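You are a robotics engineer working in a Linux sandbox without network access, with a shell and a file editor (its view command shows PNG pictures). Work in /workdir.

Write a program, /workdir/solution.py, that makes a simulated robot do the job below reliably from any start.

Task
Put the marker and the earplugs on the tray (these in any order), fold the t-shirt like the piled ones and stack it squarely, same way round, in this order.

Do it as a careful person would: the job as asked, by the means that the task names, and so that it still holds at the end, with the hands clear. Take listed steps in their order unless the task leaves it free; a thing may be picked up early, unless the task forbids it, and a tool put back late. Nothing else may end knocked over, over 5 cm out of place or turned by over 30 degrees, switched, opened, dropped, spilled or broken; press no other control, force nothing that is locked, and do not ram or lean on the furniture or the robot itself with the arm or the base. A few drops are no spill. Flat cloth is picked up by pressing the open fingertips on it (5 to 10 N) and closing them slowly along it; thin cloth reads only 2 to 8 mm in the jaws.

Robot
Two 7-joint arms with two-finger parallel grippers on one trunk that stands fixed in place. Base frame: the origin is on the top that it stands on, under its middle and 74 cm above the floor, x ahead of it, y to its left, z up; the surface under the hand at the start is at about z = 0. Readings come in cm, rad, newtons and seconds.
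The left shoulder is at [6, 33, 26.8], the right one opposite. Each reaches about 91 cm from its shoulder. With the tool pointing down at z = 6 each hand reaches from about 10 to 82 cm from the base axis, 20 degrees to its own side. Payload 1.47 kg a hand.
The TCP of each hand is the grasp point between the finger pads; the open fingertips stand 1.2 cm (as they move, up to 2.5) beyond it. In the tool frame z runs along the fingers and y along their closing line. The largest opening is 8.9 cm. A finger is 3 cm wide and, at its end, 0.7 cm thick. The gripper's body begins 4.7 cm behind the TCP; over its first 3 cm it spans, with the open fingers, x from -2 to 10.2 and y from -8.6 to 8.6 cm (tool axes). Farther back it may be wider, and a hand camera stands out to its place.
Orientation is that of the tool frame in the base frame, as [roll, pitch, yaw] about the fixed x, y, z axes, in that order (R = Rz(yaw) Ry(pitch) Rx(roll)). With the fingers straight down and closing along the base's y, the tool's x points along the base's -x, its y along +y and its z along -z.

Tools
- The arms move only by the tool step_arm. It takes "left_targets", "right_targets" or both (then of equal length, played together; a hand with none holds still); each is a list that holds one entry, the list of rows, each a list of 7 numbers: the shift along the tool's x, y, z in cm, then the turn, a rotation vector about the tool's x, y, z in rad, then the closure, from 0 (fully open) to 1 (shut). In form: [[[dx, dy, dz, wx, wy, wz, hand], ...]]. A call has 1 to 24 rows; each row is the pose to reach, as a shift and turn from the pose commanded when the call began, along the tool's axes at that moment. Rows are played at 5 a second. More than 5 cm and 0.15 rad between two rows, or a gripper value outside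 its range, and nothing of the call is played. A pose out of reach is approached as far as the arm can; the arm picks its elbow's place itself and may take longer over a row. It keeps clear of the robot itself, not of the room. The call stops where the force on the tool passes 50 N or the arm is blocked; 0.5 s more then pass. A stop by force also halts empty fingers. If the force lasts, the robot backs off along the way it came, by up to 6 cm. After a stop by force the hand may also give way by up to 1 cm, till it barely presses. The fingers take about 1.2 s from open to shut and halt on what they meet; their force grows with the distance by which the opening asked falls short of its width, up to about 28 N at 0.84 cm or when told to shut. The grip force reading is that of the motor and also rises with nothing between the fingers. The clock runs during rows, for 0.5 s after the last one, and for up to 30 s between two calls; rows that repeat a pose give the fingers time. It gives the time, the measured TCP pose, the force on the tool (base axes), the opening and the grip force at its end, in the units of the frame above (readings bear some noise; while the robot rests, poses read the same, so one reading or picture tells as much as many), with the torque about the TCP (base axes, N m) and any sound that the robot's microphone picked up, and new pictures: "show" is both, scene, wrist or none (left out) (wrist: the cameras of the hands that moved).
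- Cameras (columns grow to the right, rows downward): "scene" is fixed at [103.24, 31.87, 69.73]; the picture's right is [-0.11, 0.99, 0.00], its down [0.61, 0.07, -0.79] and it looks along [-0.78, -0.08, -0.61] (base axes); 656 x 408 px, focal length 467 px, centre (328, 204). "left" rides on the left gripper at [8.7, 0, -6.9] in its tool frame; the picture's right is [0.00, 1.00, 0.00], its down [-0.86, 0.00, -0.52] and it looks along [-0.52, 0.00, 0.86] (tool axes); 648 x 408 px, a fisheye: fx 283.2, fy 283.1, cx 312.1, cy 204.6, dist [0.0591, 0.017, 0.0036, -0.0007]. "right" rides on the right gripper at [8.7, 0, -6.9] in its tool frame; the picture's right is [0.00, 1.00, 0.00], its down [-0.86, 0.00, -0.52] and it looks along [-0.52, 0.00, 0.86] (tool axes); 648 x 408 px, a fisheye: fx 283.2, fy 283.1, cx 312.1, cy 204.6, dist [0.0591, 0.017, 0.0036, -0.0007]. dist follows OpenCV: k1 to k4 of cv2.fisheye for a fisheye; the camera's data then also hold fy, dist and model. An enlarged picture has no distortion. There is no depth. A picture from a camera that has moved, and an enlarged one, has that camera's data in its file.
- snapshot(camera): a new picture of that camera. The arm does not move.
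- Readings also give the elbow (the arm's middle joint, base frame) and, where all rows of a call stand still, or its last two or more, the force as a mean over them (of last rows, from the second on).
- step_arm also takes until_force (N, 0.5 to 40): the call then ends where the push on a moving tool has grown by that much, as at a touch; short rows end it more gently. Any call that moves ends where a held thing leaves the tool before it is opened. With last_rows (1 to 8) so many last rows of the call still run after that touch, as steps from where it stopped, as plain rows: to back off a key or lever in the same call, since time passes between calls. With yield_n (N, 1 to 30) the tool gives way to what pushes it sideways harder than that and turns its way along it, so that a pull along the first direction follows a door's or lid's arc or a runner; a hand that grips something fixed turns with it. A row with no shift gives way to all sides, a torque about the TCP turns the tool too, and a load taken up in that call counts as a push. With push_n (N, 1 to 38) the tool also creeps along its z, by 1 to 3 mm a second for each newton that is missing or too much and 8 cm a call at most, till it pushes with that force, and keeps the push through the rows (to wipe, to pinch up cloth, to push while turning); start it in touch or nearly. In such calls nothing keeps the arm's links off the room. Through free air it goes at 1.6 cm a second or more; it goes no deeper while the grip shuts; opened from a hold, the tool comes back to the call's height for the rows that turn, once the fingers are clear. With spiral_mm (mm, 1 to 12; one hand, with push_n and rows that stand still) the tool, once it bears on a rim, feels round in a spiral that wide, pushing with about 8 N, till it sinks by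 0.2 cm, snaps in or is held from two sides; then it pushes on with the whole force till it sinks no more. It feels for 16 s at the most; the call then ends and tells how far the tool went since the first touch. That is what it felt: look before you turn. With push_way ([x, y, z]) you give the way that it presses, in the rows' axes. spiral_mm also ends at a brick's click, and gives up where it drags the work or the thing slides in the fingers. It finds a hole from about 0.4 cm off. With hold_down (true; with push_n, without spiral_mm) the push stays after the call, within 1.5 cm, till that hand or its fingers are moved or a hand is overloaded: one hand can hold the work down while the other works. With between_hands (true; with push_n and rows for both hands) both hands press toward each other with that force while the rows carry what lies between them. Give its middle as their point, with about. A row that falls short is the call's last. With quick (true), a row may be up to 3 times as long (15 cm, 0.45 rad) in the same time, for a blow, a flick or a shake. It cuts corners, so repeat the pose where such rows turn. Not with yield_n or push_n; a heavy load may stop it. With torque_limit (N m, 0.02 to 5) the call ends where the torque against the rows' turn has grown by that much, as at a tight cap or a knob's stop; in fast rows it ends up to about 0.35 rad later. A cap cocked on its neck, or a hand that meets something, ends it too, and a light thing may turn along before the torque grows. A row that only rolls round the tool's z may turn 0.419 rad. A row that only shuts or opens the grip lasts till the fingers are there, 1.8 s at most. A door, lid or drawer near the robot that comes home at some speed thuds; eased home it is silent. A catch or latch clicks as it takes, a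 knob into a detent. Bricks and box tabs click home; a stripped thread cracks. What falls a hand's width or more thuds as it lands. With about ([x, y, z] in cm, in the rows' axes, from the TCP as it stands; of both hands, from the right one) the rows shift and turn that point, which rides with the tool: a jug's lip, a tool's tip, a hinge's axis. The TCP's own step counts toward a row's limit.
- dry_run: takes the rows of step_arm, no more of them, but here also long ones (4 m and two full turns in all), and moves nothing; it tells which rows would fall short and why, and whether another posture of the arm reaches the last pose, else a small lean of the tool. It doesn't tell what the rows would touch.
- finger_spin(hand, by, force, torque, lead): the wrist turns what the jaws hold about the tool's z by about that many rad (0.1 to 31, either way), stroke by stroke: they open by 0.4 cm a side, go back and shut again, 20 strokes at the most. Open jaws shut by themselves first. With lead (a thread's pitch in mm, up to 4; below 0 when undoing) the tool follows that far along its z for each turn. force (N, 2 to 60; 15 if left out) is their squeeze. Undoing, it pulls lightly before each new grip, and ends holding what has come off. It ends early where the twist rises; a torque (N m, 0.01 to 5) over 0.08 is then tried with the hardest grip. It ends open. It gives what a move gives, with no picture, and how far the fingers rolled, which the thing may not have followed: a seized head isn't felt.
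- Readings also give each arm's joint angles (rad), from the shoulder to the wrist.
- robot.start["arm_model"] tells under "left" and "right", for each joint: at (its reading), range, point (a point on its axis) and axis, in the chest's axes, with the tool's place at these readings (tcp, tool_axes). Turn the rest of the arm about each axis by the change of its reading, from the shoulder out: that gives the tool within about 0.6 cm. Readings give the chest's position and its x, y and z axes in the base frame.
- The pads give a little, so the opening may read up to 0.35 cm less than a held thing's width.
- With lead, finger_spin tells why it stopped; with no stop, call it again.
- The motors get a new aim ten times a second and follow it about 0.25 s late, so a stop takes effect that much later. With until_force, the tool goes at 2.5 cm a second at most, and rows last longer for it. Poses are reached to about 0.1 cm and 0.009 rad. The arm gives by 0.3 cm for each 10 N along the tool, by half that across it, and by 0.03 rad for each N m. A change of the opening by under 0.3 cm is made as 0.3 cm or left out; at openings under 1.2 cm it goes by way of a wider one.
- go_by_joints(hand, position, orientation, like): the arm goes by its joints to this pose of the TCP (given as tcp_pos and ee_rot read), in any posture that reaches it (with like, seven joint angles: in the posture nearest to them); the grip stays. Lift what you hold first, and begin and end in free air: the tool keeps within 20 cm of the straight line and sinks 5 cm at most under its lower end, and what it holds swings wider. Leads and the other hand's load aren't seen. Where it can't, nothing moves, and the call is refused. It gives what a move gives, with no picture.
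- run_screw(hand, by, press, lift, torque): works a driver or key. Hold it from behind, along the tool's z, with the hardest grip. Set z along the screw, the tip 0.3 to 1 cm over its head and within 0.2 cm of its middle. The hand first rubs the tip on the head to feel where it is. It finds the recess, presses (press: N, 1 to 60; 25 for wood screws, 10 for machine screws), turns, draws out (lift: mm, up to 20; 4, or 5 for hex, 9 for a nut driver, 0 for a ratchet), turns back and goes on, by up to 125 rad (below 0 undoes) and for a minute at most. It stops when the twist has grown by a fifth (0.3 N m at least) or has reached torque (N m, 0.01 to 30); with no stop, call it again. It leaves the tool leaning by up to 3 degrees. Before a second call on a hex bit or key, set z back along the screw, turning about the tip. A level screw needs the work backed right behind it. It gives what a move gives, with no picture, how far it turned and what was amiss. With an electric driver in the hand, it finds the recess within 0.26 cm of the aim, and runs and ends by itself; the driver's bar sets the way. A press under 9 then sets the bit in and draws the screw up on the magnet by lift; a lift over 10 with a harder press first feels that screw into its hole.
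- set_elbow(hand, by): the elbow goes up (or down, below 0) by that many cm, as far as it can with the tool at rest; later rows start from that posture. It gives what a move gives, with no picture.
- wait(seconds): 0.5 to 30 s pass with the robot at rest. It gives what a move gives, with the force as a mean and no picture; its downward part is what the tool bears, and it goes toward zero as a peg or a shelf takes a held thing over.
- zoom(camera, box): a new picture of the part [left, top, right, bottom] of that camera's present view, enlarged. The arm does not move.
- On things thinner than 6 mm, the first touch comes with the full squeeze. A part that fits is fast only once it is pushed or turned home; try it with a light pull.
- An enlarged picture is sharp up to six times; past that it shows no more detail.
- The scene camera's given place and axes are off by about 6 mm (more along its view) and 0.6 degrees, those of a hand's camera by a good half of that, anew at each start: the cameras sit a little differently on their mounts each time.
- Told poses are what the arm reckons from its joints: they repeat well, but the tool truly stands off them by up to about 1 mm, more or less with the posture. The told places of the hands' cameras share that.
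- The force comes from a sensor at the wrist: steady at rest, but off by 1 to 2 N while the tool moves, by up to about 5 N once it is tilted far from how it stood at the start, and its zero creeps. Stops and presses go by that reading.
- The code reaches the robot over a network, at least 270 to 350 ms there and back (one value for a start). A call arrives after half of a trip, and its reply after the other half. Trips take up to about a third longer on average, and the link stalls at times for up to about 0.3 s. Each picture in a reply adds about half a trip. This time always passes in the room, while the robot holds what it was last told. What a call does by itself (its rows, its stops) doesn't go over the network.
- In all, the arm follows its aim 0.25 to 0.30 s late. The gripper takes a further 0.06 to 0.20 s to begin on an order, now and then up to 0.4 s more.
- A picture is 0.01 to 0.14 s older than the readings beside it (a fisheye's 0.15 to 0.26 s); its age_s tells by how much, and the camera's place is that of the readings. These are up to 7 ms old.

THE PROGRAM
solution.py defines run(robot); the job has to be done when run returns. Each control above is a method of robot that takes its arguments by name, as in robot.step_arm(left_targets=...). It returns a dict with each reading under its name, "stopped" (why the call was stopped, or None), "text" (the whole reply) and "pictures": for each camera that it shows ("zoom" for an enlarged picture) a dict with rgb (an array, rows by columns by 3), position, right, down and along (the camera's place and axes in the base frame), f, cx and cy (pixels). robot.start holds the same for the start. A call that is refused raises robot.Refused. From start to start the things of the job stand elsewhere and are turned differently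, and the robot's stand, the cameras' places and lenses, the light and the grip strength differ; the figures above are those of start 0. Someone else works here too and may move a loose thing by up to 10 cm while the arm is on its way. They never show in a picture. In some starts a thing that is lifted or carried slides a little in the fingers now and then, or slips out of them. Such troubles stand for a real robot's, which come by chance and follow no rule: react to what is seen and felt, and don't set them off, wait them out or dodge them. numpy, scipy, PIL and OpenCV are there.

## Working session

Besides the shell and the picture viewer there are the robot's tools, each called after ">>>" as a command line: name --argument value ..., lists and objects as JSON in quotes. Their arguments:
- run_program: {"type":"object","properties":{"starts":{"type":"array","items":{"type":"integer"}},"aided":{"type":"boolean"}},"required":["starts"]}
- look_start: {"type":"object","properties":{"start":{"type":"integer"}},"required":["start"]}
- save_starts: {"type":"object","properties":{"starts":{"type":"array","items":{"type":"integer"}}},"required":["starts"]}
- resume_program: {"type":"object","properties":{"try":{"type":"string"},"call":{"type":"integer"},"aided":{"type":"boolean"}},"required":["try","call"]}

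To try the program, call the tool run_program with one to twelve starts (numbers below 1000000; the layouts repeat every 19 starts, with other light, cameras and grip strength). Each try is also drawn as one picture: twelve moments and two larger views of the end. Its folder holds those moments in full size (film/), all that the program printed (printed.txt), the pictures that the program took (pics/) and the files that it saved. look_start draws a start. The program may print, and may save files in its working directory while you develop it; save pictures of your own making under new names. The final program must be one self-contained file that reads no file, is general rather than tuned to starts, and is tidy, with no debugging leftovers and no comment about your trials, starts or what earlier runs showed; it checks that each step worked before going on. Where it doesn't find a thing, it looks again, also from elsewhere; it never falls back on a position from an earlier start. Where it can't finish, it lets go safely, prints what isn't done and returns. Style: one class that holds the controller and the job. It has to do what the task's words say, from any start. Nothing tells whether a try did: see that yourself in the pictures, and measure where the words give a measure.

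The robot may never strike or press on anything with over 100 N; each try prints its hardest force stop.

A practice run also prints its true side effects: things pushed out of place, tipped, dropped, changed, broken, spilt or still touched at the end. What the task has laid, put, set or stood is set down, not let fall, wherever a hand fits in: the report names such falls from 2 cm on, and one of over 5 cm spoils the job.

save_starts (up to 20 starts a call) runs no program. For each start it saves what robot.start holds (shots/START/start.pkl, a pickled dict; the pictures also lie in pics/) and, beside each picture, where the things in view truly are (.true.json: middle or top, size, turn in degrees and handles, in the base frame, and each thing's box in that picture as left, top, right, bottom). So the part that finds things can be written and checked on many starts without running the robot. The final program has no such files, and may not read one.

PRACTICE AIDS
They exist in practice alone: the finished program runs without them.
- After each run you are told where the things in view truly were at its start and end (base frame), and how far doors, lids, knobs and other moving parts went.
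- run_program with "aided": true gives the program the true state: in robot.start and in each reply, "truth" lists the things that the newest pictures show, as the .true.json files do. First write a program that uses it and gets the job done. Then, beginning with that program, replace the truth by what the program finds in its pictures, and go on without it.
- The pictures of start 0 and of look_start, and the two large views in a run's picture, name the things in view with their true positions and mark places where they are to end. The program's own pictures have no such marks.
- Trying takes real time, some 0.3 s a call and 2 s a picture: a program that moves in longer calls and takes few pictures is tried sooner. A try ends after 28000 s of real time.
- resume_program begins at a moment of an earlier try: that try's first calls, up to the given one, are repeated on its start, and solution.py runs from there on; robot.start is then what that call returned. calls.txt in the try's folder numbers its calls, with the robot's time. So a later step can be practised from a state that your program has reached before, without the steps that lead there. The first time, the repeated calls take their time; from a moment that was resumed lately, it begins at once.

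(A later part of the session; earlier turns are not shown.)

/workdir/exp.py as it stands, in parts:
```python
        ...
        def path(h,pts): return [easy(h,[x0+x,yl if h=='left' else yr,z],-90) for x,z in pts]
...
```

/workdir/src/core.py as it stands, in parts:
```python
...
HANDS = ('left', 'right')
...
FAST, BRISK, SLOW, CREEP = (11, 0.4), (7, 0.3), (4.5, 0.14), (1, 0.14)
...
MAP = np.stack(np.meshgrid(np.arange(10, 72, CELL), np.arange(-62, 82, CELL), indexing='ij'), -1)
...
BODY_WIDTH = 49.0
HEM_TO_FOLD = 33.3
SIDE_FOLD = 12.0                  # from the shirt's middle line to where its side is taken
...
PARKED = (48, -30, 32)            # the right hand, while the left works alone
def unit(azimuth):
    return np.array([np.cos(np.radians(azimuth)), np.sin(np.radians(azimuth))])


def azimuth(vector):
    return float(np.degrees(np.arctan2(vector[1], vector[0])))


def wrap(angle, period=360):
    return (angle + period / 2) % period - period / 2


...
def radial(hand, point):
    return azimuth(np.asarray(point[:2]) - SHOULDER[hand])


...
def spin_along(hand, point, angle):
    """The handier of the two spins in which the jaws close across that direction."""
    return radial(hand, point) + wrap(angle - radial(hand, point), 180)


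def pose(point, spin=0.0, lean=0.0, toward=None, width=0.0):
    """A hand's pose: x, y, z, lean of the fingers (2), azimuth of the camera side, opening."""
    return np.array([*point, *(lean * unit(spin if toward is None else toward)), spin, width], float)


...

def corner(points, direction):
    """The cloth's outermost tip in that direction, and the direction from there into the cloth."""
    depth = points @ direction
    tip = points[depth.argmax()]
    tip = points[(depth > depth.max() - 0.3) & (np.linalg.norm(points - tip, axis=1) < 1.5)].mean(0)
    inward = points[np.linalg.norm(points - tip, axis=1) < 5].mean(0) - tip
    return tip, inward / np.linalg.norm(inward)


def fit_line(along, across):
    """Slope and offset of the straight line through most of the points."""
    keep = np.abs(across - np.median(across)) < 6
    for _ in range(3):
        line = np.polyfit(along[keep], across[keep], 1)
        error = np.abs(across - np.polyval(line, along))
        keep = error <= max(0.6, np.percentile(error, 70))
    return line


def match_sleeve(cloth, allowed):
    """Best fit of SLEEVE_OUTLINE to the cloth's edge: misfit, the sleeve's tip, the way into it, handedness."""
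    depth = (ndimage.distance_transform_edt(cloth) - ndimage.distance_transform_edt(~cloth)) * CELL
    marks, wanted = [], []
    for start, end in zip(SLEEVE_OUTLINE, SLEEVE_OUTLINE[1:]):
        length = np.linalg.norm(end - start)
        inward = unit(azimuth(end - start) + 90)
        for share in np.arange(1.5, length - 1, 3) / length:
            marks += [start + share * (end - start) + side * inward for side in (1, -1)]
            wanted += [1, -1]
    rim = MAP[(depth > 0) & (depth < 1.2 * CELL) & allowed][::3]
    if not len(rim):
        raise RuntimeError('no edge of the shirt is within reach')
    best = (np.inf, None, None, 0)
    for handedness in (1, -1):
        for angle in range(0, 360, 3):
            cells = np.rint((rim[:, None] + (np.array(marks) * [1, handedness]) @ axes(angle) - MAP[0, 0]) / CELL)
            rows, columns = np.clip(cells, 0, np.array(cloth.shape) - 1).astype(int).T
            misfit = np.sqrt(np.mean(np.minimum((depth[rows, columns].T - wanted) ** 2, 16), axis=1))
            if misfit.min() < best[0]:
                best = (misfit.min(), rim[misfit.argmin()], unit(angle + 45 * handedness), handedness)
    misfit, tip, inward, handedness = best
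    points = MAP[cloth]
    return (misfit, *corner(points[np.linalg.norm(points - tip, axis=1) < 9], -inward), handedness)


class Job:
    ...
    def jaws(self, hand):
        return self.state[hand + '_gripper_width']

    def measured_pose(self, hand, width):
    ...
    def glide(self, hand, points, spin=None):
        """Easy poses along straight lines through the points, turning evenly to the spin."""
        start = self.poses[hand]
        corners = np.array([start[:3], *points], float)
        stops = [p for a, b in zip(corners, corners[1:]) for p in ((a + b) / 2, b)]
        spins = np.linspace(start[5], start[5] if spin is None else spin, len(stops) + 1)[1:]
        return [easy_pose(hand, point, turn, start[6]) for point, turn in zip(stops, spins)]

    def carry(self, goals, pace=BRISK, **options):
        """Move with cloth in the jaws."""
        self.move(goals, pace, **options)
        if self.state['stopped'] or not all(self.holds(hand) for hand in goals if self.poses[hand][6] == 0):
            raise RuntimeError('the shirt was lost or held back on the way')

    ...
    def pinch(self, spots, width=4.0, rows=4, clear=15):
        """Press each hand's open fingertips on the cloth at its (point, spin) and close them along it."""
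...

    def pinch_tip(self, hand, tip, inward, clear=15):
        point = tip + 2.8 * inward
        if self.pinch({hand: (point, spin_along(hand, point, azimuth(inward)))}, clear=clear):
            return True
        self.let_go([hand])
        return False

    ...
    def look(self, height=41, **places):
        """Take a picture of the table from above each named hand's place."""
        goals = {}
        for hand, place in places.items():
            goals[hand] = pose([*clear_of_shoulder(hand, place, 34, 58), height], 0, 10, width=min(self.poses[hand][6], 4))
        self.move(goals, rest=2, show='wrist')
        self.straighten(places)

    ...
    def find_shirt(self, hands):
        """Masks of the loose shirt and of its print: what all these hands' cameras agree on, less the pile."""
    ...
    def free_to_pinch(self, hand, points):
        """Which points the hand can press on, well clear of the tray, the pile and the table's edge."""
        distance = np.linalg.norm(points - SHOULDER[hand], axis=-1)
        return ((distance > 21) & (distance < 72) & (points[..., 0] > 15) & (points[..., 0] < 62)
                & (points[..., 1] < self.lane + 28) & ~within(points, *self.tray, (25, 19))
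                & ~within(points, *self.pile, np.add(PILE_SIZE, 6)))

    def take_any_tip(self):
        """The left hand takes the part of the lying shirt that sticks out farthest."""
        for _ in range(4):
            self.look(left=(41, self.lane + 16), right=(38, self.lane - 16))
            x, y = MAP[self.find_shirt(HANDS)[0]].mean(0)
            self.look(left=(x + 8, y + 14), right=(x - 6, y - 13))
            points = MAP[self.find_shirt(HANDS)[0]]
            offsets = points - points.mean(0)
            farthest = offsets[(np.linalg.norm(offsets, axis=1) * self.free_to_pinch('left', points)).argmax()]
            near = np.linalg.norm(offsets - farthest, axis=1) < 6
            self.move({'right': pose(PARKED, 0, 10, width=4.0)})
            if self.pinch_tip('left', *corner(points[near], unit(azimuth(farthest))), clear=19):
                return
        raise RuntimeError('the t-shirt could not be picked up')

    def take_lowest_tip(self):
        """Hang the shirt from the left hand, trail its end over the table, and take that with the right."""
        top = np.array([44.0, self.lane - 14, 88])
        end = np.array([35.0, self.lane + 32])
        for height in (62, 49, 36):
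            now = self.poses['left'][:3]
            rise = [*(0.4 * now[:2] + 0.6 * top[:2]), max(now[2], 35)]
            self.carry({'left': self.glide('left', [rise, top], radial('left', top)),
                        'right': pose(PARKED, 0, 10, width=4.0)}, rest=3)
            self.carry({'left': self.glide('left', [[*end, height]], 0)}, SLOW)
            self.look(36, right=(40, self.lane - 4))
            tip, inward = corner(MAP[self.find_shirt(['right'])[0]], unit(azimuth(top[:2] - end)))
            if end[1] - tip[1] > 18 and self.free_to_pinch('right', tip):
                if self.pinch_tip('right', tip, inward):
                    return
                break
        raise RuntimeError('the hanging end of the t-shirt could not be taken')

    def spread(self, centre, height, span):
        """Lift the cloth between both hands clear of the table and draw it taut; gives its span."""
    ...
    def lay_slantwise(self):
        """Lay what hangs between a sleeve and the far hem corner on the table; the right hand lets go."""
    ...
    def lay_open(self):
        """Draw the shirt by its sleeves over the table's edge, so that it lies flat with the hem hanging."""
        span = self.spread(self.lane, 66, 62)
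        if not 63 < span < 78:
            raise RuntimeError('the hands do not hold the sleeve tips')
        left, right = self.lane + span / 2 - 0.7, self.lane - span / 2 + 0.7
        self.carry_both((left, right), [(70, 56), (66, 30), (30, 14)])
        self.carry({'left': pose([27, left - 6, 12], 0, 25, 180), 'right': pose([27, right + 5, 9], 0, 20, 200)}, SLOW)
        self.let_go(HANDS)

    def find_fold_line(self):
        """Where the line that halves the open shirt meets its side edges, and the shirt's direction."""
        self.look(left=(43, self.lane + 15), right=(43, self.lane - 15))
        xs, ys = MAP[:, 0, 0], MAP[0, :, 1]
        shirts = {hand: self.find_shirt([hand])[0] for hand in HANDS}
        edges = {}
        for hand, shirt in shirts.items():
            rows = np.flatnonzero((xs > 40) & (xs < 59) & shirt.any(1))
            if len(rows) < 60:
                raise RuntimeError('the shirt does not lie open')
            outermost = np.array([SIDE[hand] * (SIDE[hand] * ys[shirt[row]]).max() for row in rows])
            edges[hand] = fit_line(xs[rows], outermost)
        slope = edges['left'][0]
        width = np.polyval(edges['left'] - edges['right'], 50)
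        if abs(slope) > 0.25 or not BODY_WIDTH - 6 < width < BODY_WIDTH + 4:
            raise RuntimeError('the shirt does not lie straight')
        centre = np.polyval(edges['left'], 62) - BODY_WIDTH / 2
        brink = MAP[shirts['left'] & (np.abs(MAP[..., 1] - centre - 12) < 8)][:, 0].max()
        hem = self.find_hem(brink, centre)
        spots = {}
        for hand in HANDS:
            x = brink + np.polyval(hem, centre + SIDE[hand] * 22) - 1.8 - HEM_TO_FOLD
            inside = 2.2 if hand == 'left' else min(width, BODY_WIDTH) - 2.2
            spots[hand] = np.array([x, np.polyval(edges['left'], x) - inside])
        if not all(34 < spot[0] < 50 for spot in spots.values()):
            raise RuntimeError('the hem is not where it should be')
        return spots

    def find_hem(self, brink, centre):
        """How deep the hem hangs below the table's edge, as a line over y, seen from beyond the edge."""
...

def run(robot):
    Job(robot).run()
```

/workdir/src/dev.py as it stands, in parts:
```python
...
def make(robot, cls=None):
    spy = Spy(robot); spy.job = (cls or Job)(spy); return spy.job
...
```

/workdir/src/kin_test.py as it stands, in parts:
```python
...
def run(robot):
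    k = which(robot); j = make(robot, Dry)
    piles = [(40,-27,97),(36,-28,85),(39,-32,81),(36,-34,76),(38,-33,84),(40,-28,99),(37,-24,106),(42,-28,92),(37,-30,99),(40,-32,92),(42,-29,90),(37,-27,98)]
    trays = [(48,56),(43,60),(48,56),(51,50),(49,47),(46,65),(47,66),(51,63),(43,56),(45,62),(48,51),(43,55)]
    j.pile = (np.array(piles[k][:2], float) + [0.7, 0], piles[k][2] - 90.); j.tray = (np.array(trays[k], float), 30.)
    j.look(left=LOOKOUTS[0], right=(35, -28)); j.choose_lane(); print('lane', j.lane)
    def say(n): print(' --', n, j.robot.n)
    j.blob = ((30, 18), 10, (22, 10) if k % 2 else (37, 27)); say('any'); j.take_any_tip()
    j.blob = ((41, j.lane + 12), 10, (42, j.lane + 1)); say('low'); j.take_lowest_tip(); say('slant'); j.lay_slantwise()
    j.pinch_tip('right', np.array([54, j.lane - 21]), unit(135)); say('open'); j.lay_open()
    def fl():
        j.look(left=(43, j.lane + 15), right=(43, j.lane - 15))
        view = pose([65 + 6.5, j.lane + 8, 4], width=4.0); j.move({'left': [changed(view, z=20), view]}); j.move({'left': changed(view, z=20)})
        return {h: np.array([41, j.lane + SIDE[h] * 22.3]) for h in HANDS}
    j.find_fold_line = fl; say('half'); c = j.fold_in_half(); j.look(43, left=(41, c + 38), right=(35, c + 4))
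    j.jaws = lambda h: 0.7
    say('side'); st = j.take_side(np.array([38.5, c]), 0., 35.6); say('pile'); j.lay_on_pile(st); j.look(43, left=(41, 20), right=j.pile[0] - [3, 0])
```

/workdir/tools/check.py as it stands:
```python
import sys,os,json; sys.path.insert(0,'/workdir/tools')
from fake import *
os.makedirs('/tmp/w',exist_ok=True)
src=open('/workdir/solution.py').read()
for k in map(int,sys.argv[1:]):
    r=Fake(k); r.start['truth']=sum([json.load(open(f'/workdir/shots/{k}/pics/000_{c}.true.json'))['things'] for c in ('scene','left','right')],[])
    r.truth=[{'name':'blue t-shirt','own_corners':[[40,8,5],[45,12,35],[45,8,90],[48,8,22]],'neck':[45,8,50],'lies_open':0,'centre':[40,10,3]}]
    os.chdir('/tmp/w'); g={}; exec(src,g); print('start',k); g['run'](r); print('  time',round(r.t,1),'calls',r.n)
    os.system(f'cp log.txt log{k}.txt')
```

View /workdir/view/a.png

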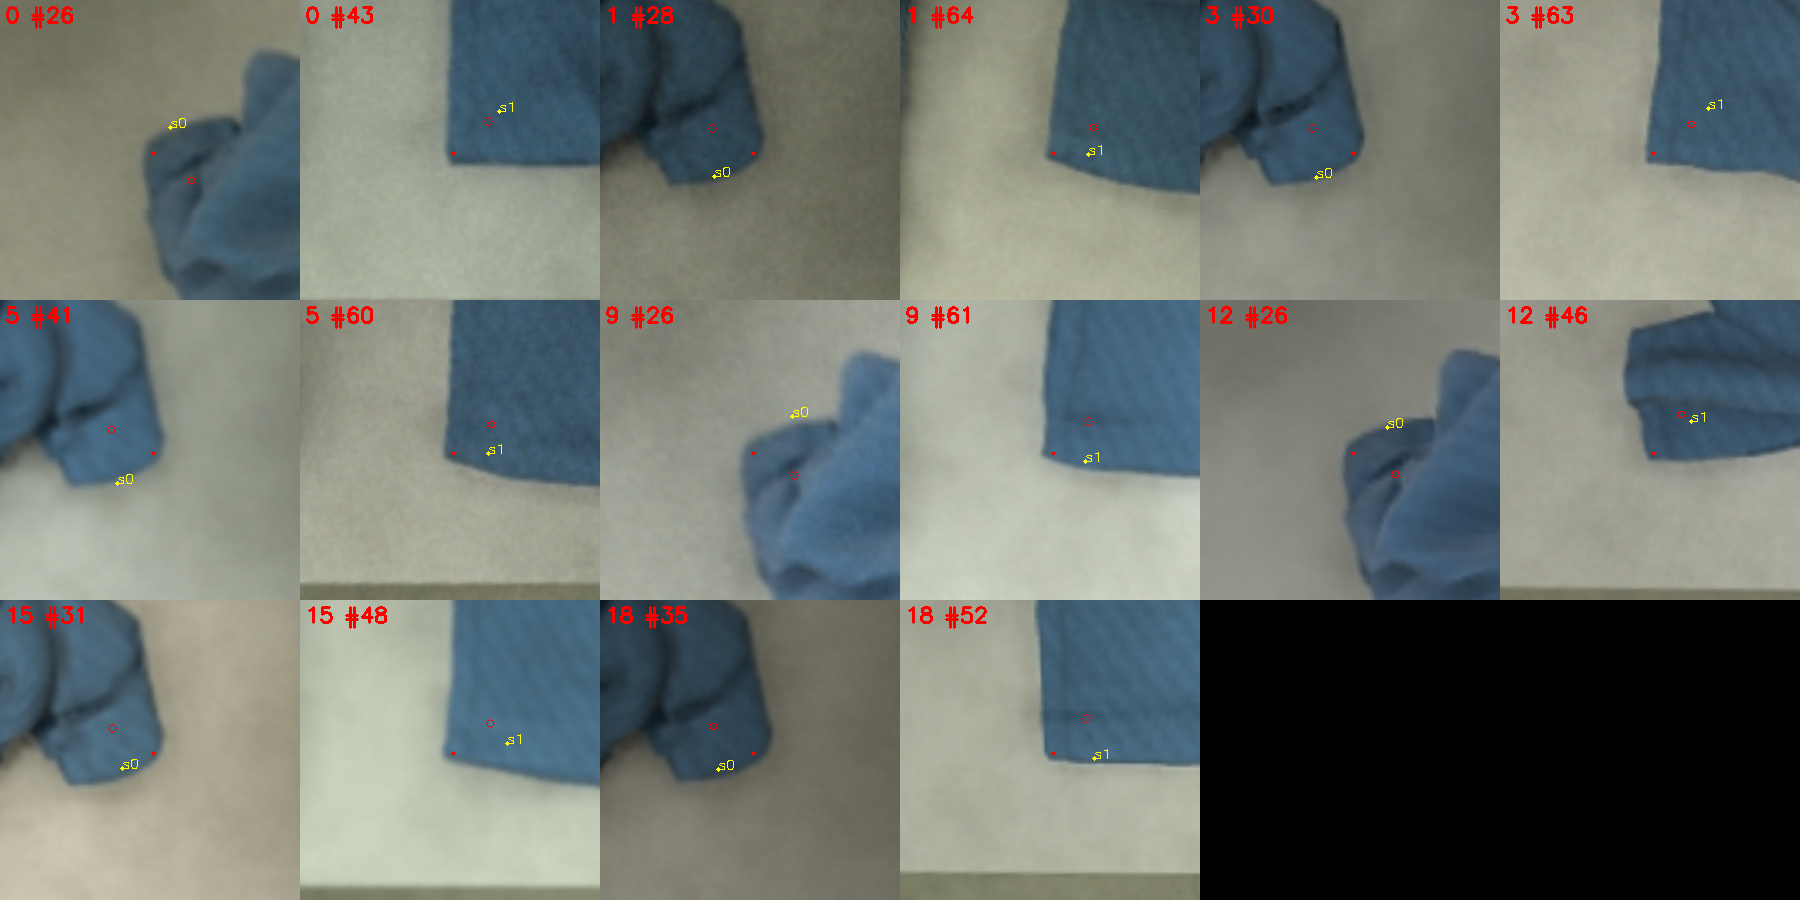

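```bash
cd /workdir && cat > tools/off.py <<'EOF'
"""offline: a Job fed with saved pictures"""
import sys,glob,pickle,re,importlib.util; sys.path.insert(0,'/workdir/tools')
import numpy as np, cv2
src=open('/workdir/src/core.py').read(); exec(src)
def load(f):
    d=pickle.load(open(f,'rb')); j=Job.__new__(Job); j.state=d['state']; j.pictures=d['pictures']; j.table_tint=d['tint']; j.pile=d['pile']; j.tray=d['tray']; j.lane=d['lane']
    j.poses={}
    for h in HANDS: j.poses[h]=j.measured_pose(h,j.jaws(h))
    j.T=next((t for t in d['truth'] or [] if 'own_corners' in t and 'folded' not in t['name']),None); j.d=d
    return j
EOF
cat > /tmp/t1.py <<'EOF'
import sys; sys.path.insert(0,'/workdir/tools')
from off import *
for run in ('012','011'):
  for f0 in sorted(glob.glob(f'/workdir/runs/{run}_start*')):
    f=sorted(glob.glob(f0+'/*take_any_tip.look.pkl'))[1]; j=load(f)
    pts=MAP[j.find_shirt(HANDS)[0]]; off=pts-pts.mean(0)
    far=pts[(np.linalg.norm(off,axis=1)*j.free_to_pinch('left',pts)).argmax()]
    s0=np.array(j.T['own_corners'][2][:2]); sg=1 if s0[0]>30 else -1
    out=[]
    for R,band in ((6,0.6),(8,0.8),(12,1.0),(12,1.5),(30,2.0)):
        d=np.linalg.norm(pts-far,axis=1)
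        ax=pts[d<4].mean(0)-pts[d<R].mean(0); ax/=np.linalg.norm(ax)
        near=pts[d<6]; dep=near@ax; tip=near[dep>dep.max()-band].mean(0)
        out.append(f'{np.round((tip-s0)*sg,1)} {azimuth(ax*sg):.0f}')
    print(f0[-7:],sg,np.round((far-s0)*sg,1),*out,sep=' | ')
EOF
python3 /tmp/t1.py
```

```text
_start0 | -1 | [-1.5  1.2] | [-1.   0.3] 39 | [-1.1  0.2] 41 | [-1.5  0.5] 54 | [-1.6  0.2] 54 | [-2.1  0.1] 62
_start1 | 1 | [-1.3  2.4] | [-1.3  2. ] 52 | [-1.1  1.6] 43 | [-1.4  1.7] 53 | [-1.5  1.5] 53 | [-1.8  1.3] 57
start12 | -1 | [-1.5  2.2] | [-1.3  1.7] 55 | [-1.2  1.3] 48 | [-1.5  1.5] 58 | [-1.6  1.2] 58 | [-1.9  1. ] 64
start15 | 1 | [-0.9  2. ] | [-0.8  1.5] 51 | [-0.7  1.2] 43 | [-1.   1.3] 53 | [-1.1  1. ] 53 | [-1.3  0.8] 57
start18 | 1 | [-0.9  2.2] | [-0.8  1.6] 43 | [-0.7  1.3] 39 | [-1.1  1.6] 52 | [-1.2  1.3] 52 | [-1.5  1.2] 57
_start2 | -1 | [-1.9  2.2] | [-1.8  1.7] 52 | [-1.7  1.4] 47 | [-2.1  1.6] 58 | [-2.2  1.3] 58 | [-2.6  1.2] 66
_start3 | 1 | [-1.5  2.4] | [-1.3  1.8] 51 | [-1.2  1.5] 44 | [-1.5  1.7] 53 | [-1.6  1.3] 53 | [-1.8  1.2] 57
_start4 | -1 | [-1.5  1.8] | [-1.3  1.1] 41 | [-1.3  0.9] 41 | [-1.6  1.2] 53 | [-1.8  0.9] 53 | [-2.2  0.8] 62
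_start5 | 1 | [-1.7  2.2] | [-1.7  1.7] 51 | [-1.5  1.3] 43 | [-1.8  1.6] 53 | [-1.9  1.3] 53 | [-2.2  1.1] 58
_start6 | 1 | [-1.5  2.6] | [-1.6  2.2] 52 | [-1.5  1.9] 44 | [-1.8  2.1] 55 | [-1.9  1.8] 55 | [-2.1  1.5] 58
_start7 | 1 | [-1.5  2.2] | [-1.5  1.8] 51 | [-1.4  1.4] 42 | [-1.7  1.6] 53 | [-1.8  1.3] 53 | [-2.   1.1] 57
_start9 | -1 | [-1.9  2.4] | [-2.  2.] 51 | [-1.9  1.7] 45 | [-2.1  1.8] 56 | [-2.2  1.5] 56 | [-2.6  1.4] 63
_start0 | -1 | [-1.1  1. ] | [-0.8  0.1] 33 | [-1.   0.2] 39 | [-1.4  0.4] 52 | [-1.5  0.2] 52 | [-2.   0.1] 60
_start1 | 1 | [-1.3  2.4] | [-1.3  2. ] 52 | [-1.2  1.6] 44 | [-1.4  1.8] 53 | [-1.5  1.4] 53 | [-1.8  1.3] 58
start12 | -1 | [-1.3  2. ] | [-1.3  1.6] 54 | [-1.1  1.2] 47 | [-1.4  1.4] 57 | [-1.5  1. ] 57 | [-1.8  0.9] 62
start15 | 1 | [-0.9  2. ] | [-0.7  1.4] 50 | [-0.6  1.1] 43 | [-0.9  1.3] 53 | [-1.  1.] 53 | [-1.2  0.8] 57
start17 | -1 | [-2.1  2.2] | [-1.9  1.6] 52 | [-1.8  1.3] 45 | [-2.1  1.5] 56 | [-2.2  1.2] 56 | [-2.6  1.1] 62
start18 | 1 | [-1.1  2.2] | [-0.7  1.4] 44 | [-0.7  1.1] 40 | [-1.1  1.4] 53 | [-1.2  1.2] 53 | [-1.6  1. ] 58
_start2 | -1 | [-2.4  2.3] | [-2.1  1.7] 54 | [-1.9  1.4] 48 | [-2.2  1.5] 58 | [-2.3  1.2] 58 | [-2.7  1.1] 64
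_start3 | 1 | [-1.5  2.4] | [-1.4  1.9] 51 | [-1.2  1.5] 44 | [-1.5  1.7] 54 | [-1.6  1.4] 54 | [-1.8  1.2] 58
_start4 | -1 | [-1.5  1.8] | [-1.2  1. ] 40 | [-1.3  0.9] 41 | [-1.6  1.1] 53 | [-1.8  0.9] 53 | [-2.2  0.8] 61
_start6 | 1 | [-1.7  2.6] | [-1.7  2.2] 52 | [-1.5  1.8] 45 | [-1.8  2. ] 56 | [-1.9  1.7] 56 | [-2.2  1.5] 58
_start7 | 1 | [-1.7  2.2] | [-1.7  1.8] 52 | [-1.5  1.4] 44 | [-1.8  1.5] 54 | [-1.9  1.2] 54 | [-2.1  1.1] 58
_start9 | -1 | [-2.3  2.6] | [-2.1  2.1] 54 | [-2.   1.7] 47 | [-2.3  1.9] 58 | [-2.4  1.6] 58 | [-2.6  1.4] 63
```

```bash
cd /workdir && cat > /tmp/t2.py <<'EOF'
import sys; sys.path.insert(0,'/workdir/tools')
from off import *
run=sys.argv[1]
for f in sorted(glob.glob(f'/workdir/runs/{run}_start*/*find_fold_line.look.pkl')):
    j=load(f); n=int(f.split('/')[-1][:3]); g=[x for x in sorted(glob.glob(f.rsplit('/',1)[0]+'/*find_hem.pkl')) if int(x.split('/')[-1][:3])>n][0]; j2=load(g)
    H=np.array(j.T['own_corners'][:2]); H=H[np.argsort(-H[:,1])]
    xm=[h[0]-3.3-(33.3-(-h[2]+3.5)) if h[2]<-1 else h[0]+2-33.3 for h in H]
    j.look=lambda *a,**k:None; j2.move=lambda *a,**k:None; info={}
    def fh(b,c): info['b']=b; info['c']=c; info['h']=j2.find_hem(b,c); return info['h']
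    j.find_hem=fh
    try: sp=j.find_fold_line()
    except RuntimeError as e: pass
    b,c,h=info['b'],info['c'],info['h']
    br=MAP[j.find_shirt(['right'])[0]&(np.abs(MAP[...,1]-c+12)<8)][:,0].max()
    v=[b+np.polyval(h,c+s*22)-1.8-33.3 for s in (1,-1)]
    print(f.split('/')[-2],'brink',round(b,1),round(br,1),'truth x',H[:,0],'z',H[:,2],'depth',np.round([np.polyval(h,c+s*22) for s in (1,-1)],1),'vis-truth',np.round(np.array(v)-xm,1),'cy',round(c-H[:,1].mean(),1))
EOF
python3 /tmp/t2.py 012
```

```text
012_start0 brink 62.8 63.8 truth x [64.3 64.9] z [-2.6 -3.8] depth [4.5 4.9] vis-truth [-1.6 -3. ] cy 0.7
012_start1 brink 63.6 63.4 truth x [64.  63.5] z [-4.2 -9.8] depth [4.7 9.5] vis-truth [-1.9 -2.2] cy -1.1
012_start12 brink 63.0 62.6 truth x [61.5 63. ] z [1.4 1.4] depth [-0.  0.] vis-truth [-2.3 -3.8] cy -0.5
012_start15 brink 64.2 63.6 truth x [64.6 65.1] z [-2.3 -4.7] depth [3.2 4.2] vis-truth [-1.5 -3.4] cy -0.6
012_start18 brink 63.8 63.6 truth x [64.5 64.5] z [-3.3 -6.8] depth [4.2 6.3] vis-truth [-1.8 -3.2] cy 0.0
012_start3 brink 62.8 63.0 truth x [61.2 63. ] z [1.6 0.5] depth [0. 0.] vis-truth [-2.2 -4. ] cy 0.1
012_start5 brink 63.4 63.4 truth x [64.5 64.6] z [-3.3 -6.3] depth [3.6 5.5] vis-truth [-2.8 -4. ] cy -0.6
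012_start9 brink 63.8 63.6 truth x [64.6 63.8] z [-2.2 -6.7] depth [3.8 6.3] vis-truth [-1.2 -2.4] cy -0.6
```

```bash
cd /workdir && python3 - <<'EOF'
s=open('src/core.py').read()
old=s[s.index("def corner("):s.index("def fit_line(")]
new='''def corner(points, direction, side=0):
    """Where to pinch the cloth's outermost tip in that direction, and the azimuth from the tip into the cloth.

    With a side (1 is anticlockwise from that azimuth), the pinch keeps to the edge on that side of the tip.
    """
    depth = points @ direction
    tip = points[depth.argmax()]
    tip = points[(depth > depth.max() - 0.3) & (np.linalg.norm(points - tip, axis=1) < 1.5)].mean(0)
    distance = np.linalg.norm(points - tip, axis=1)
    inward = azimuth(points[distance < 5].mean(0) - tip)
    if not side:
        return tip + 2.8 * unit(inward), inward
    edge = max((side * wrap(azimuth(point - tip) - inward) for point in points[np.abs(distance - 3.3) < 0.2]), default=0)
    return tip + 3.3 * unit(inward + side * (min(edge, 60) - 13)), inward


'''
s=s.replace(old,new)
s=s.replace("return (misfit, *corner(points[np.linalg.norm(points - tip, axis=1) < 9], -inward), handedness)",
            "return (misfit, *corner(points[np.linalg.norm(points - tip, axis=1) < 9], -inward, -handedness), handedness)")
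s=s.replace("misfit, the sleeve's tip, the way into it, handedness.","misfit, where to pinch, the way into the sleeve, handedness.")
s=s.replace("""    def pinch_tip(self, hand, tip, inward, clear=15):
        point = tip + 2.8 * inward
        if self.pinch({hand: (point, spin_along(hand, point, azimuth(inward)))}, clear=clear):""","""    def pinch_tip(self, hand, point, inward, clear=15):
        if self.pinch({hand: (point, spin_along(hand, point, inward))}, clear=clear):""")
s=s.replace("*corner(points[near], unit(azimuth(farthest))), clear=19)","*corner(points[near], unit(azimuth(farthest)), 1), clear=19)")
old=s[s.index("        top = np.array([44.0"):s.index("        raise RuntimeError('the hanging end")]
new='''        top, end, height = np.array([43.0, -5, 88]), np.array([33.0, min(self.lane + 30, 42)]), 62
        while height > 25:
            now = self.poses['left'][:3]
            rise = [*(0.4 * now[:2] + 0.6 * top[:2]), max(now[2], 35)]
            self.carry({'left': self.glide('left', [rise, top], radial('left', top)),
                        'right': pose(PARKED, 0, 10, width=4.0)}, rest=3)
            self.carry({'left': self.glide('left', [[*end, height]], 0)}, SLOW)
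            self.look(36, right=(39, end[1] - 34))
            tip, inward = corner(MAP[self.find_shirt(['right'])[0]], unit(azimuth(top[:2] - end)))
            trail = end[1] - tip[1]
            if trail > 10:
                if self.free_to_pinch('right', tip) and self.pinch_tip('right', tip, inward):
                    return
                break
            height -= min(15 - trail, 15)
'''
s=s.replace(old,new)
s=s.replace("[(70, 56), (66, 30), (30, 14)]","[(70, 56), (66, 30), (33, 14)]")
s=s.replace("pose([27, left - 6, 12], 0, 25, 180), 'right': pose([27, right + 5, 9]","pose([30, left - 6, 12], 0, 25, 180), 'right': pose([30, right + 5, 9]")
s=s.replace("if not 63 < span < 78:","if not 60 < span < 78:")
s=s.replace("span = self.spread(self.lane, 66, 62)","span = self.spread(self.lane, 66, 60)")
s=s.replace("- 1.8 - HEM_TO_FOLD","- HEM_TO_FOLD")
s=s.replace("HEM_TO_FOLD = 33.3","HEM_TO_FOLD = 34.0")
s=s.replace("34 < spot[0] < 50","30 < spot[0] < 52")
open('src/core.py','w').write(s)
d=open('src/dev.py').read()
d=d.replace("""def run(robot):
    make(robot).run()""","""class Halt(Exception): pass
class Once(Job):
    def fold_in_half(s):
        s.late = True; return super().fold_in_half()
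    def put_down(s):
        if getattr(s, 'late', 0): s.look(43, left=(41, 35), right=(38, -10)); raise Halt()
        super().put_down()
def run(robot):
    try: make(robot, Once).run()
    except Halt: pass""")
open('src/dev.py','w').write(d)
k=open('src/kin_test.py').read()
k=k.replace("unit(135))","135)").replace("(42, j.lane + 1))","(34, 25))").replace("((41, j.lane + 12), 10,","((34, 33), 7,")
open('src/kin_test.py','w').write(k)
EOF
cat > /tmp/t3.py <<'EOF'
import sys; sys.path.insert(0,'/workdir/tools')
from off import *
for f0 in sorted(glob.glob(f'/workdir/runs/012_start*')):
    f=sorted(glob.glob(f0+'/*take_any_tip.look.pkl'))[1]; j=load(f)
    pts=MAP[j.find_shirt(HANDS)[0]]; off=pts-pts.mean(0)
    far=off[(np.linalg.norm(off,axis=1)*j.free_to_pinch('left',pts)).argmax()]
    s0=np.array(j.T['own_corners'][2][:2]); sg=1 if s0[0]>30 else -1
    p,a=corner(pts[np.linalg.norm(off-far,axis=1)<6],unit(azimuth(far)),1); o=f'{f0[-7:]} {np.round((p-s0)*sg,1)} {a:.0f}'
    for f in sorted(glob.glob(f0+'/*lay_slantwise.look.pkl')):
        j=load(f); m,p,a,h=match_sleeve(j.find_shirt(['right'])[0],j.free_to_pinch('left',MAP)|j.free_to_pinch('right',MAP))
        if m<1: o+=f' | {m:.2f} {np.round(p-j.T["own_corners"][3][:2],1)} {a:.0f}'
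    print(o)
EOF
python3 /tmp/t3.py; cat src/core.py src/dev.py src/kin_test.py > solution.py && python3 tools/check.py 0 3 6 2>&1 | grep -v "^ --" | head -60; cat src/core.py src/dev.py > solution.py
```

```text
_start0 [-0.8 -2.2] 54 | 0.38 [2.3 0.5] 131
_start1 [-0.6 -1. ] -120 | 0.80 [0.6 1.2] 122
start12 [-0.5 -1.2] 63 | 0.87 [1.4 1. ] 144
start15 [-0.1 -1.4] -120 | 0.88 [0.8 0.1] 128
start18 [-0.3 -1.2] -124 | 0.70 [-0.5  0.8] 136
_start2 [-1.  -1.2] 59
_start3 [-0.5 -1. ] -121 | 0.66 [2.7 0. ] 127
_start4 [-0.9 -1.6] 54
_start5 [-1.  -1.1] -120 | 0.83 [0.6 1.2] 126
_start6 [-0.8 -0.7] -121 | 0.96 [20.3 25.2] 172
_start7 [-0.8 -1.1] -121
_start9 [-1.2 -0.9] 61 | 0.62 [-0.3  1.4] 131
start 0
lane 16.300000000000708
  !! call 53 {'arms': (-1.1, 3)}
  !! call 54 {'shelf': (-45.31, 6)}
  time 118.4 calls 54
start 3
lane 8.900000000000603
  !! call 51 {'arms': (1.87, 12)}
  !! call 52 {'arms': (2.67, 1)}
  !! call 54 {'arms': (2.89, 3)}
  time 122.2 calls 55
start 6
lane 21.30000000000078
  !! call 55 {'arms': (-0.65, 3)}
  time 124.0 calls 56
```

>>> run_program --starts '[0,1,2,3,4,5,6,7,9,12,15,18]' --aided true

```text
start 0: the program ran to its end; ended at 216 s after 78 calls; force stops 0; side effects: none; picture: runs/013_start0/film.png
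truly, at the start (base frame, cm): marker middle [50.3, -1.1, 0.8], turned 120.0 degrees; tray middle [48.5, 55.9, 1.4], turned -141.0 degrees; earplugs middle [51.5, 22.8, 1.0], turned -93.0 degrees; blue t-shirt middle [28.9, 18.5, 4.1], its own corners (two of the hem, then the upper outer ends) [[19.4, 17.2, 0.9], [29.7, 20.7, 0.1], [20.3, 7.8, 0.8], [21.3, 24.9, 0.1]], the middle of its top edge [39.5, 15.0, 0.4], 12% lying open; washing basket middle [16.8, 56.8, 4.5], turned 167.0 degrees
truly, at the end (base frame, cm): marker middle [46.9, 58.4, 1.2], turned -141.0 degrees; tray middle [48.2, 56.2, 1.4], turned -141.0 degrees; earplugs middle [49.7, 54.6, 1.4], turned 39.0 degrees; blue t-shirt middle [42.2, -27.4, 5.1], its own corners (two of the hem, then the upper outer ends) [[28.1, -34.0, 4.1], [28.7, -26.6, 4.8], [37.6, -36.2, 4.9], [32.8, -28.3, 4.1]], the middle of its top edge [24.5, -27.7, 4.1], 28% lying open; folded work shirt middle [40.2, -26.8, 2.9], turned 97.0 degrees; folded work shirt middle [38.7, -28.2, 0.9], turned 95.0 degrees

start 1: the program ran to its end; ended at 232 s after 89 calls; force stops 0; side effects: none; picture: runs/013_start1/film.png
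truly, at the start (base frame, cm): marker middle [49.2, 2.7, 0.8], turned 92.0 degrees; tray middle [43.0, 60.0, 1.4], turned -160.0 degrees; earplugs middle [48.4, 28.4, 1.0], turned 168.0 degrees; blue t-shirt middle [30.1, 15.5, 4.1], its own corners (two of the hem, then the upper outer ends) [[39.6, 16.8, 0.9], [29.3, 13.3, 0.1], [38.7, 26.2, 0.8], [37.7, 9.0, 0.1]], the middle of its top edge [19.5, 19.0, 0.4], 12% lying open; washing basket middle [11.5, 59.3, 4.5], turned 178.0 degrees; folded work shirt middle [35.9, -28.2, 2.9], turned 85.0 degrees
truly, at the end (base frame, cm): marker middle [43.2, 61.7, 1.2], turned -160.0 degrees; tray middle [43.2, 59.6, 1.4], turned -161.0 degrees; earplugs middle [44.5, 57.5, 1.4], turned -160.0 degrees; blue t-shirt middle [36.7, -29.1, 5.3], its own corners (two of the hem, then the upper outer ends) [[21.1, -42.6, 2.6], [26.0, -24.5, 5.1], [31.9, -36.2, 6.1], [27.3, -28.9, 4.0]], the middle of its top edge [21.8, -25.6, 4.1], 26% lying open; folded work shirt middle [35.9, -28.2, 2.9], turned 85.0 degrees; folded work shirt middle [34.3, -27.9, 0.9], turned 82.0 degrees

start 2: the program ran to its end; ended at 160 s after 62 calls; force stops 0; side effects: work tee is still touched; picture: runs/013_start2/film.png
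truly, at the start (base frame, cm): marker middle [48.6, 2.9, 0.8], turned -93.0 degrees; tray middle [47.8, 55.6, 1.4], turned 130.0 degrees; earplugs middle [53.2, 25.8, 1.0], turned -56.0 degrees; blue t-shirt middle [28.9, 18.5, 4.1], its own corners (two of the hem, then the upper outer ends) [[19.4, 17.2, 0.9], [29.7, 20.7, 0.1], [20.3, 7.8, 0.8], [21.3, 24.9, 0.1]], the middle of its top edge [39.5, 15.0, 0.4], 12% lying open; washing basket middle [15.2, 56.9, 4.5], turned 163.0 degrees
truly, at the end (base frame, cm): marker middle [49.0, 56.1, 1.2], turned -49.0 degrees; tray middle [47.3, 55.1, 1.4], turned 130.0 degrees; earplugs middle [45.1, 53.2, 1.4], turned -49.0 degrees; blue t-shirt middle [33.7, 7.5, 4.9], its own corners (two of the hem, then the upper outer ends) [[25.1, -25.9, 4.7], [41.3, 0.7, 0.2], [35.2, 40.6, 24.2], [45.9, -14.3, 0.2]], the middle of its top edge [40.2, 22.4, 0.2], 29% lying open; washing basket middle [15.2, 56.9, 4.5], turned 163.0 degrees
Starting the shirt over: no sleeve lies open
Starting the shirt over: no sleeve lies open
Stopped, as no attempt at the t-shirt worked. Not done: fold and stack the t-shirt.

start 3: the program ran to its end; ended at 205 s after 78 calls; force stops 0; side effects: none; picture: runs/013_start3/film.png
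truly, at the start (base frame, cm): marker middle [48.2, -4.8, 0.8], turned -2.0 degrees; tray middle [51.0, 50.3, 1.4], turned -126.0 degrees; earplugs middle [48.7, 25.5, 1.0], turned -4.0 degrees; blue t-shirt middle [30.1, 10.5, 4.1], its own corners (two of the hem, then the upper outer ends) [[39.6, 11.8, 0.9], [29.3, 8.3, 0.1], [38.7, 21.2, 0.8], [37.7, 4.0, 0.1]], the middle of its top edge [19.5, 14.0, 0.4], 12% lying open; washing basket middle [20.1, 57.1, 4.5], turned -174.0 degrees
truly, at the end (base frame, cm): marker middle [49.4, 51.2, 1.2], turned 54.0 degrees; tray middle [51.4, 50.1, 1.4], turned -126.0 degrees; earplugs middle [53.4, 48.9, 1.4], turned 54.0 degrees; blue t-shirt middle [37.9, -35.4, 5.3], its own corners (two of the hem, then the upper outer ends) [[21.1, -36.7, 4.2], [23.4, -27.9, 4.7], [33.7, -41.9, 6.1], [30.3, -35.8, 4.8]], the middle of its top edge [22.1, -29.3, 5.2], 27% lying open; folded work shirt middle [36.1, -34.1, 2.9], turned 76.0 degrees; folded work shirt middle [34.6, -34.6, 0.9], turned 74.0 degrees

start 4: the program ran to its end; ended at 205 s after 78 calls; force stops 0; side effects: none; picture: runs/013_start4/film.png
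truly, at the start (base frame, cm): marker middle [52.1, -8.9, 0.8], turned 145.0 degrees; tray middle [49.1, 47.2, 1.4], turned -38.0 degrees; earplugs middle [52.3, 28.1, 1.0], turned 173.0 degrees; blue t-shirt middle [28.9, 18.5, 4.1], its own corners (two of the hem, then the upper outer ends) [[19.4, 17.2, 0.9], [29.7, 20.7, 0.1], [20.3, 7.8, 0.8], [21.3, 24.9, 0.1]], the middle of its top edge [39.5, 15.0, 0.4], 12% lying open; washing basket middle [16.3, 56.8, 4.5], turned -179.0 degrees
truly, at the end (base frame, cm): marker middle [50.3, 48.2, 1.2], turned 142.0 degrees; tray middle [48.7, 46.8, 1.4], turned -38.0 degrees; earplugs middle [47.4, 44.8, 1.4], turned 143.0 degrees; blue t-shirt middle [40.2, -34.6, 5.2], its own corners (two of the hem, then the upper outer ends) [[25.7, -40.3, 4.8], [28.0, -30.5, 5.0], [35.1, -41.5, 6.0], [32.7, -33.9, 4.0]], the middle of its top edge [23.7, -31.2, 4.1], 27% lying open; folded work shirt middle [38.1, -33.1, 2.9], turned 84.0 degrees; folded work shirt middle [36.5, -32.8, 0.9], turned 81.0 degrees

start 5: the program ran to its end; ended at 220 s after 83 calls; force stops 0; side effects: none; picture: runs/013_start5/film.png
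truly, at the start (base frame, cm): marker middle [47.2, -1.8, 0.8], turned 177.0 degrees; tray middle [45.5, 64.7, 1.4], turned 68.0 degrees; earplugs middle [48.5, 29.2, 1.0], turned -18.0 degrees; blue t-shirt middle [30.1, 15.5, 4.1], its own corners (two of the hem, then the upper outer ends) [[39.6, 16.8, 0.9], [29.3, 13.3, 0.1], [38.7, 26.2, 0.8], [37.7, 9.0, 0.1]], the middle of its top edge [19.5, 19.0, 0.4], 12% lying open; washing basket middle [11.7, 59.9, 4.5], turned -167.0 degrees; folded work shirt middle [39.6, -28.2, 2.9], turned 99.0 degrees; folded work shirt middle [38.2, -29.7, 0.9], turned 96.0 degrees
truly, at the end (base frame, cm): marker middle [43.9, 65.6, 1.2], turned -112.0 degrees; tray middle [45.8, 64.6, 1.4], turned 68.0 degrees; earplugs middle [47.9, 63.9, 1.4], turned 68.0 degrees; blue t-shirt middle [41.4, -28.8, 5.2], its own corners (two of the hem, then the upper outer ends) [[28.4, -40.7, 4.4], [27.0, -27.0, 4.6], [38.3, -36.1, 6.2], [35.5, -31.4, 4.9]], the middle of its top edge [24.4, -29.8, 4.1], 28% lying open; folded work shirt middle [39.6, -28.2, 2.9], turned 99.0 degrees; folded work shirt middle [38.2, -29.7, 0.9], turned 96.0 degrees

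start 6: the program ran to its end; ended at 205 s after 78 calls; force stops 0; side effects: none; picture: runs/013_start6/film.png
truly, at the start (base frame, cm): marker middle [54.1, 1.5, 0.8], turned -35.0 degrees; tray middle [46.7, 66.3, 1.4], turned 146.0 degrees; earplugs middle [51.5, 33.7, 1.0], turned -142.0 degrees; blue t-shirt middle [30.1, 20.5, 4.1], its own corners (two of the hem, then the upper outer ends) [[39.6, 21.8, 0.9], [29.3, 18.3, 0.1], [38.7, 31.2, 0.8], [37.7, 14.1, 0.1]], the middle of its top edge [19.5, 24.0, 0.4], 12% lying open; washing basket middle [11.6, 67.7, 4.5], turned -177.0 degrees; folded work shirt middle [37.3, -23.9, 2.9], turned 106.0 degrees
truly, at the end (base frame, cm): marker middle [48.0, 67.3, 1.2], turned -34.0 degrees; tray middle [46.5, 66.0, 1.4], turned 146.0 degrees; earplugs middle [45.1, 63.5, 1.4], turned 146.0 degrees; blue t-shirt middle [39.5, -24.4, 5.1], its own corners (two of the hem, then the upper outer ends) [[26.5, -34.5, 4.5], [25.7, -24.9, 4.6], [35.5, -32.3, 4.9], [31.4, -28.3, 4.6]], the middle of its top edge [22.4, -27.4, 4.1], 28% lying open; folded work shirt middle [37.3, -23.9, 2.9], turned 106.0 degrees; folded work shirt middle [36.1, -24.8, 0.9], turned 104.0 degrees

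start 7: the program ran to its end; ended at 207 s after 84 calls; force stops 0; side effects: none; picture: runs/013_start7/film.png
truly, at the start (base frame, cm): marker middle [50.3, 0.9, 0.8], turned 176.0 degrees; tray middle [51.4, 63.2, 1.4], turned 102.0 degrees; earplugs middle [57.6, 21.5, 1.0], turned 142.0 degrees; blue t-shirt middle [30.1, 15.5, 4.1], its own corners (two of the hem, then the upper outer ends) [[39.6, 16.8, 0.9], [29.3, 13.3, 0.1], [38.7, 26.2, 0.8], [37.7, 9.0, 0.1]], the middle of its top edge [19.5, 19.0, 0.4], 12% lying open; washing basket middle [21.0, 58.7, 4.5], turned 163.0 degrees; folded work shirt middle [42.1, -27.8, 2.9], turned 92.0 degrees
truly, at the end (base frame, cm): marker middle [53.2, 63.0, 1.2], turned -79.0 degrees; tray middle [50.9, 63.0, 1.4], turned 102.0 degrees; earplugs middle [48.7, 62.0, 1.4], turned -79.0 degrees; blue t-shirt middle [44.4, -28.1, 5.3], its own corners (two of the hem, then the upper outer ends) [[29.8, -39.3, 4.2], [31.5, -25.2, 5.0], [40.1, -34.8, 6.2], [37.2, -28.8, 5.4]], the middle of its top edge [27.9, -28.1, 4.1], 27% lying open; folded work shirt middle [42.2, -27.6, 2.9], turned 92.0 degrees; folded work shirt middle [40.6, -28.3, 0.9], turned 90.0 degrees

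start 9: the program ran to its end; ended at 220 s after 84 calls; force stops 0; side effects: none; picture: runs/013_start9/film.png
truly, at the start (base frame, cm): marker middle [47.9, 1.6, 0.8], turned 47.0 degrees; tray middle [45.1, 62.5, 1.4], turned 179.0 degrees; earplugs middle [57.1, 29.7, 1.0], turned 163.0 degrees; blue t-shirt middle [28.9, 18.5, 4.1], its own corners (two of the hem, then the upper outer ends) [[19.4, 17.2, 0.9], [29.7, 20.7, 0.1], [20.3, 7.8, 0.8], [21.3, 24.9, 0.1]], the middle of its top edge [39.5, 15.0, 0.4], 12% lying open; washing basket middle [15.9, 57.2, 4.5], turned -176.0 degrees
truly, at the end (base frame, cm): marker middle [45.4, 63.7, 1.2], turned 0.0 degrees; tray middle [45.1, 62.0, 1.4], turned 179.0 degrees; earplugs middle [45.3, 59.0, 1.4], turned 180.0 degrees; blue t-shirt middle [42.5, -34.0, 4.9], its own corners (two of the hem, then the upper outer ends) [[27.8, -47.1, 4.0], [29.6, -32.8, 4.1], [37.0, -41.7, 5.0], [35.2, -36.0, 4.0]], the middle of its top edge [24.2, -31.6, 4.1], 30% lying open; folded work shirt middle [39.7, -32.4, 2.9], turned 92.0 degrees; folded work shirt middle [38.1, -33.1, 0.9], turned 90.0 degrees

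start 12: the program ran to its end; ended at 206 s after 77 calls; force stops 0; side effects: none; picture: runs/013_start12/film.png
truly, at the start (base frame, cm): marker middle [52.9, 1.1, 0.8], turned 1.0 degrees; tray middle [49.9, 55.7, 1.4], turned 18.0 degrees; earplugs middle [53.8, 27.0, 1.0], turned -75.0 degrees; blue t-shirt middle [28.9, 18.5, 4.1], its own corners (two of the hem, then the upper outer ends) [[19.4, 17.2, 0.9], [29.7, 20.7, 0.1], [20.3, 7.8, 0.8], [21.3, 24.9, 0.1]], the middle of its top edge [39.5, 15.0, 0.4], 12% lying open; washing basket middle [16.7, 59.1, 4.5], turned -178.0 degrees
truly, at the end (base frame, cm): marker middle [49.1, 57.4, 1.2], turned 18.0 degrees; tray middle [50.0, 55.2, 1.4], turned 18.0 degrees; earplugs middle [50.9, 53.1, 1.4], turned 18.0 degrees; blue t-shirt middle [37.9, -33.6, 5.2], its own corners (two of the hem, then the upper outer ends) [[21.1, -38.9, 4.1], [25.3, -27.9, 4.7], [33.0, -39.7, 6.2], [29.8, -33.2, 4.0]], the middle of its top edge [21.6, -29.2, 4.3], 28% lying open; folded work shirt middle [36.1, -32.6, 2.9], turned 83.0 degrees; folded work shirt middle [34.5, -32.4, 0.9], turned 81.0 degrees

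start 15: the program ran to its end; ended at 215 s after 81 calls; force stops 0; side effects: none; picture: runs/013_start15/film.png
truly, at the start (base frame, cm): marker middle [55.3, -2.1, 0.8], turned 153.0 degrees; tray middle [45.8, 51.5, 1.4], turned -15.0 degrees; earplugs middle [52.4, 26.5, 1.0], turned 9.0 degrees; blue t-shirt middle [30.1, 15.5, 4.1], its own corners (two of the hem, then the upper outer ends) [[39.6, 16.8, 0.9], [29.3, 13.3, 0.1], [38.7, 26.2, 0.8], [37.7, 9.1, 0.1]], the middle of its top edge [19.5, 19.0, 0.4], 12% lying open; washing basket middle [16.1, 56.5, 4.5], turned -175.0 degrees
truly, at the end (base frame, cm): marker middle [46.5, 52.7, 1.2], turned 165.0 degrees; tray middle [45.7, 50.9, 1.4], turned -15.0 degrees; earplugs middle [45.2, 48.4, 1.4], turned -15.0 degrees; blue t-shirt middle [43.0, -33.1, 5.2], its own corners (two of the hem, then the upper outer ends) [[29.2, -42.3, 4.2], [30.3, -30.8, 4.7], [36.9, -40.8, 5.8], [36.2, -34.3, 5.0]], the middle of its top edge [25.3, -31.9, 4.1], 28% lying open; folded work shirt middle [40.4, -31.9, 2.9], turned 90.0 degrees; folded work shirt middle [38.7, -32.2, 0.9], turned 87.0 degrees

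start 18: the program ran to its end; ended at 175 s after 64 calls; force stops 0; side effects: work tee is still touched; picture: runs/013_start18/film.png
truly, at the start (base frame, cm): marker middle [48.0, 0.4, 0.8], turned -6.0 degrees; tray middle [50.6, 57.1, 1.4], turned -75.0 degrees; earplugs middle [54.4, 20.0, 1.0], turned -114.0 degrees; blue t-shirt middle [30.1, 10.5, 4.1], its own corners (two of the hem, then the upper outer ends) [[39.6, 11.8, 0.9], [29.3, 8.3, 0.1], [38.7, 21.2, 0.8], [37.7, 4.0, 0.1]], the middle of its top edge [19.5, 14.0, 0.4], 12% lying open; washing basket middle [21.8, 55.9, 4.5], turned 174.0 degrees
truly, at the end (base frame, cm): marker middle [53.1, 58.2, 1.2], turned 105.0 degrees; tray middle [50.7, 57.1, 1.4], turned -75.0 degrees; earplugs middle [48.5, 56.7, 1.4], turned -75.0 degrees; blue t-shirt middle [32.8, 2.0, 5.8], its own corners (two of the hem, then the upper outer ends) [[29.2, -33.9, 4.6], [36.3, -4.6, 0.4], [35.1, 35.0, 24.9], [39.1, -18.4, 2.3]], the middle of its top edge [38.0, 13.2, 0.2], 21% lying open; washing basket middle [21.8, 55.9, 4.5], turned 174.0 degrees
Starting the shirt over: no sleeve lies open
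Starting the shirt over: no sleeve lies open
Stopped, as no attempt at the t-shirt worked. Not done: fold and stack the t-shirt.
```

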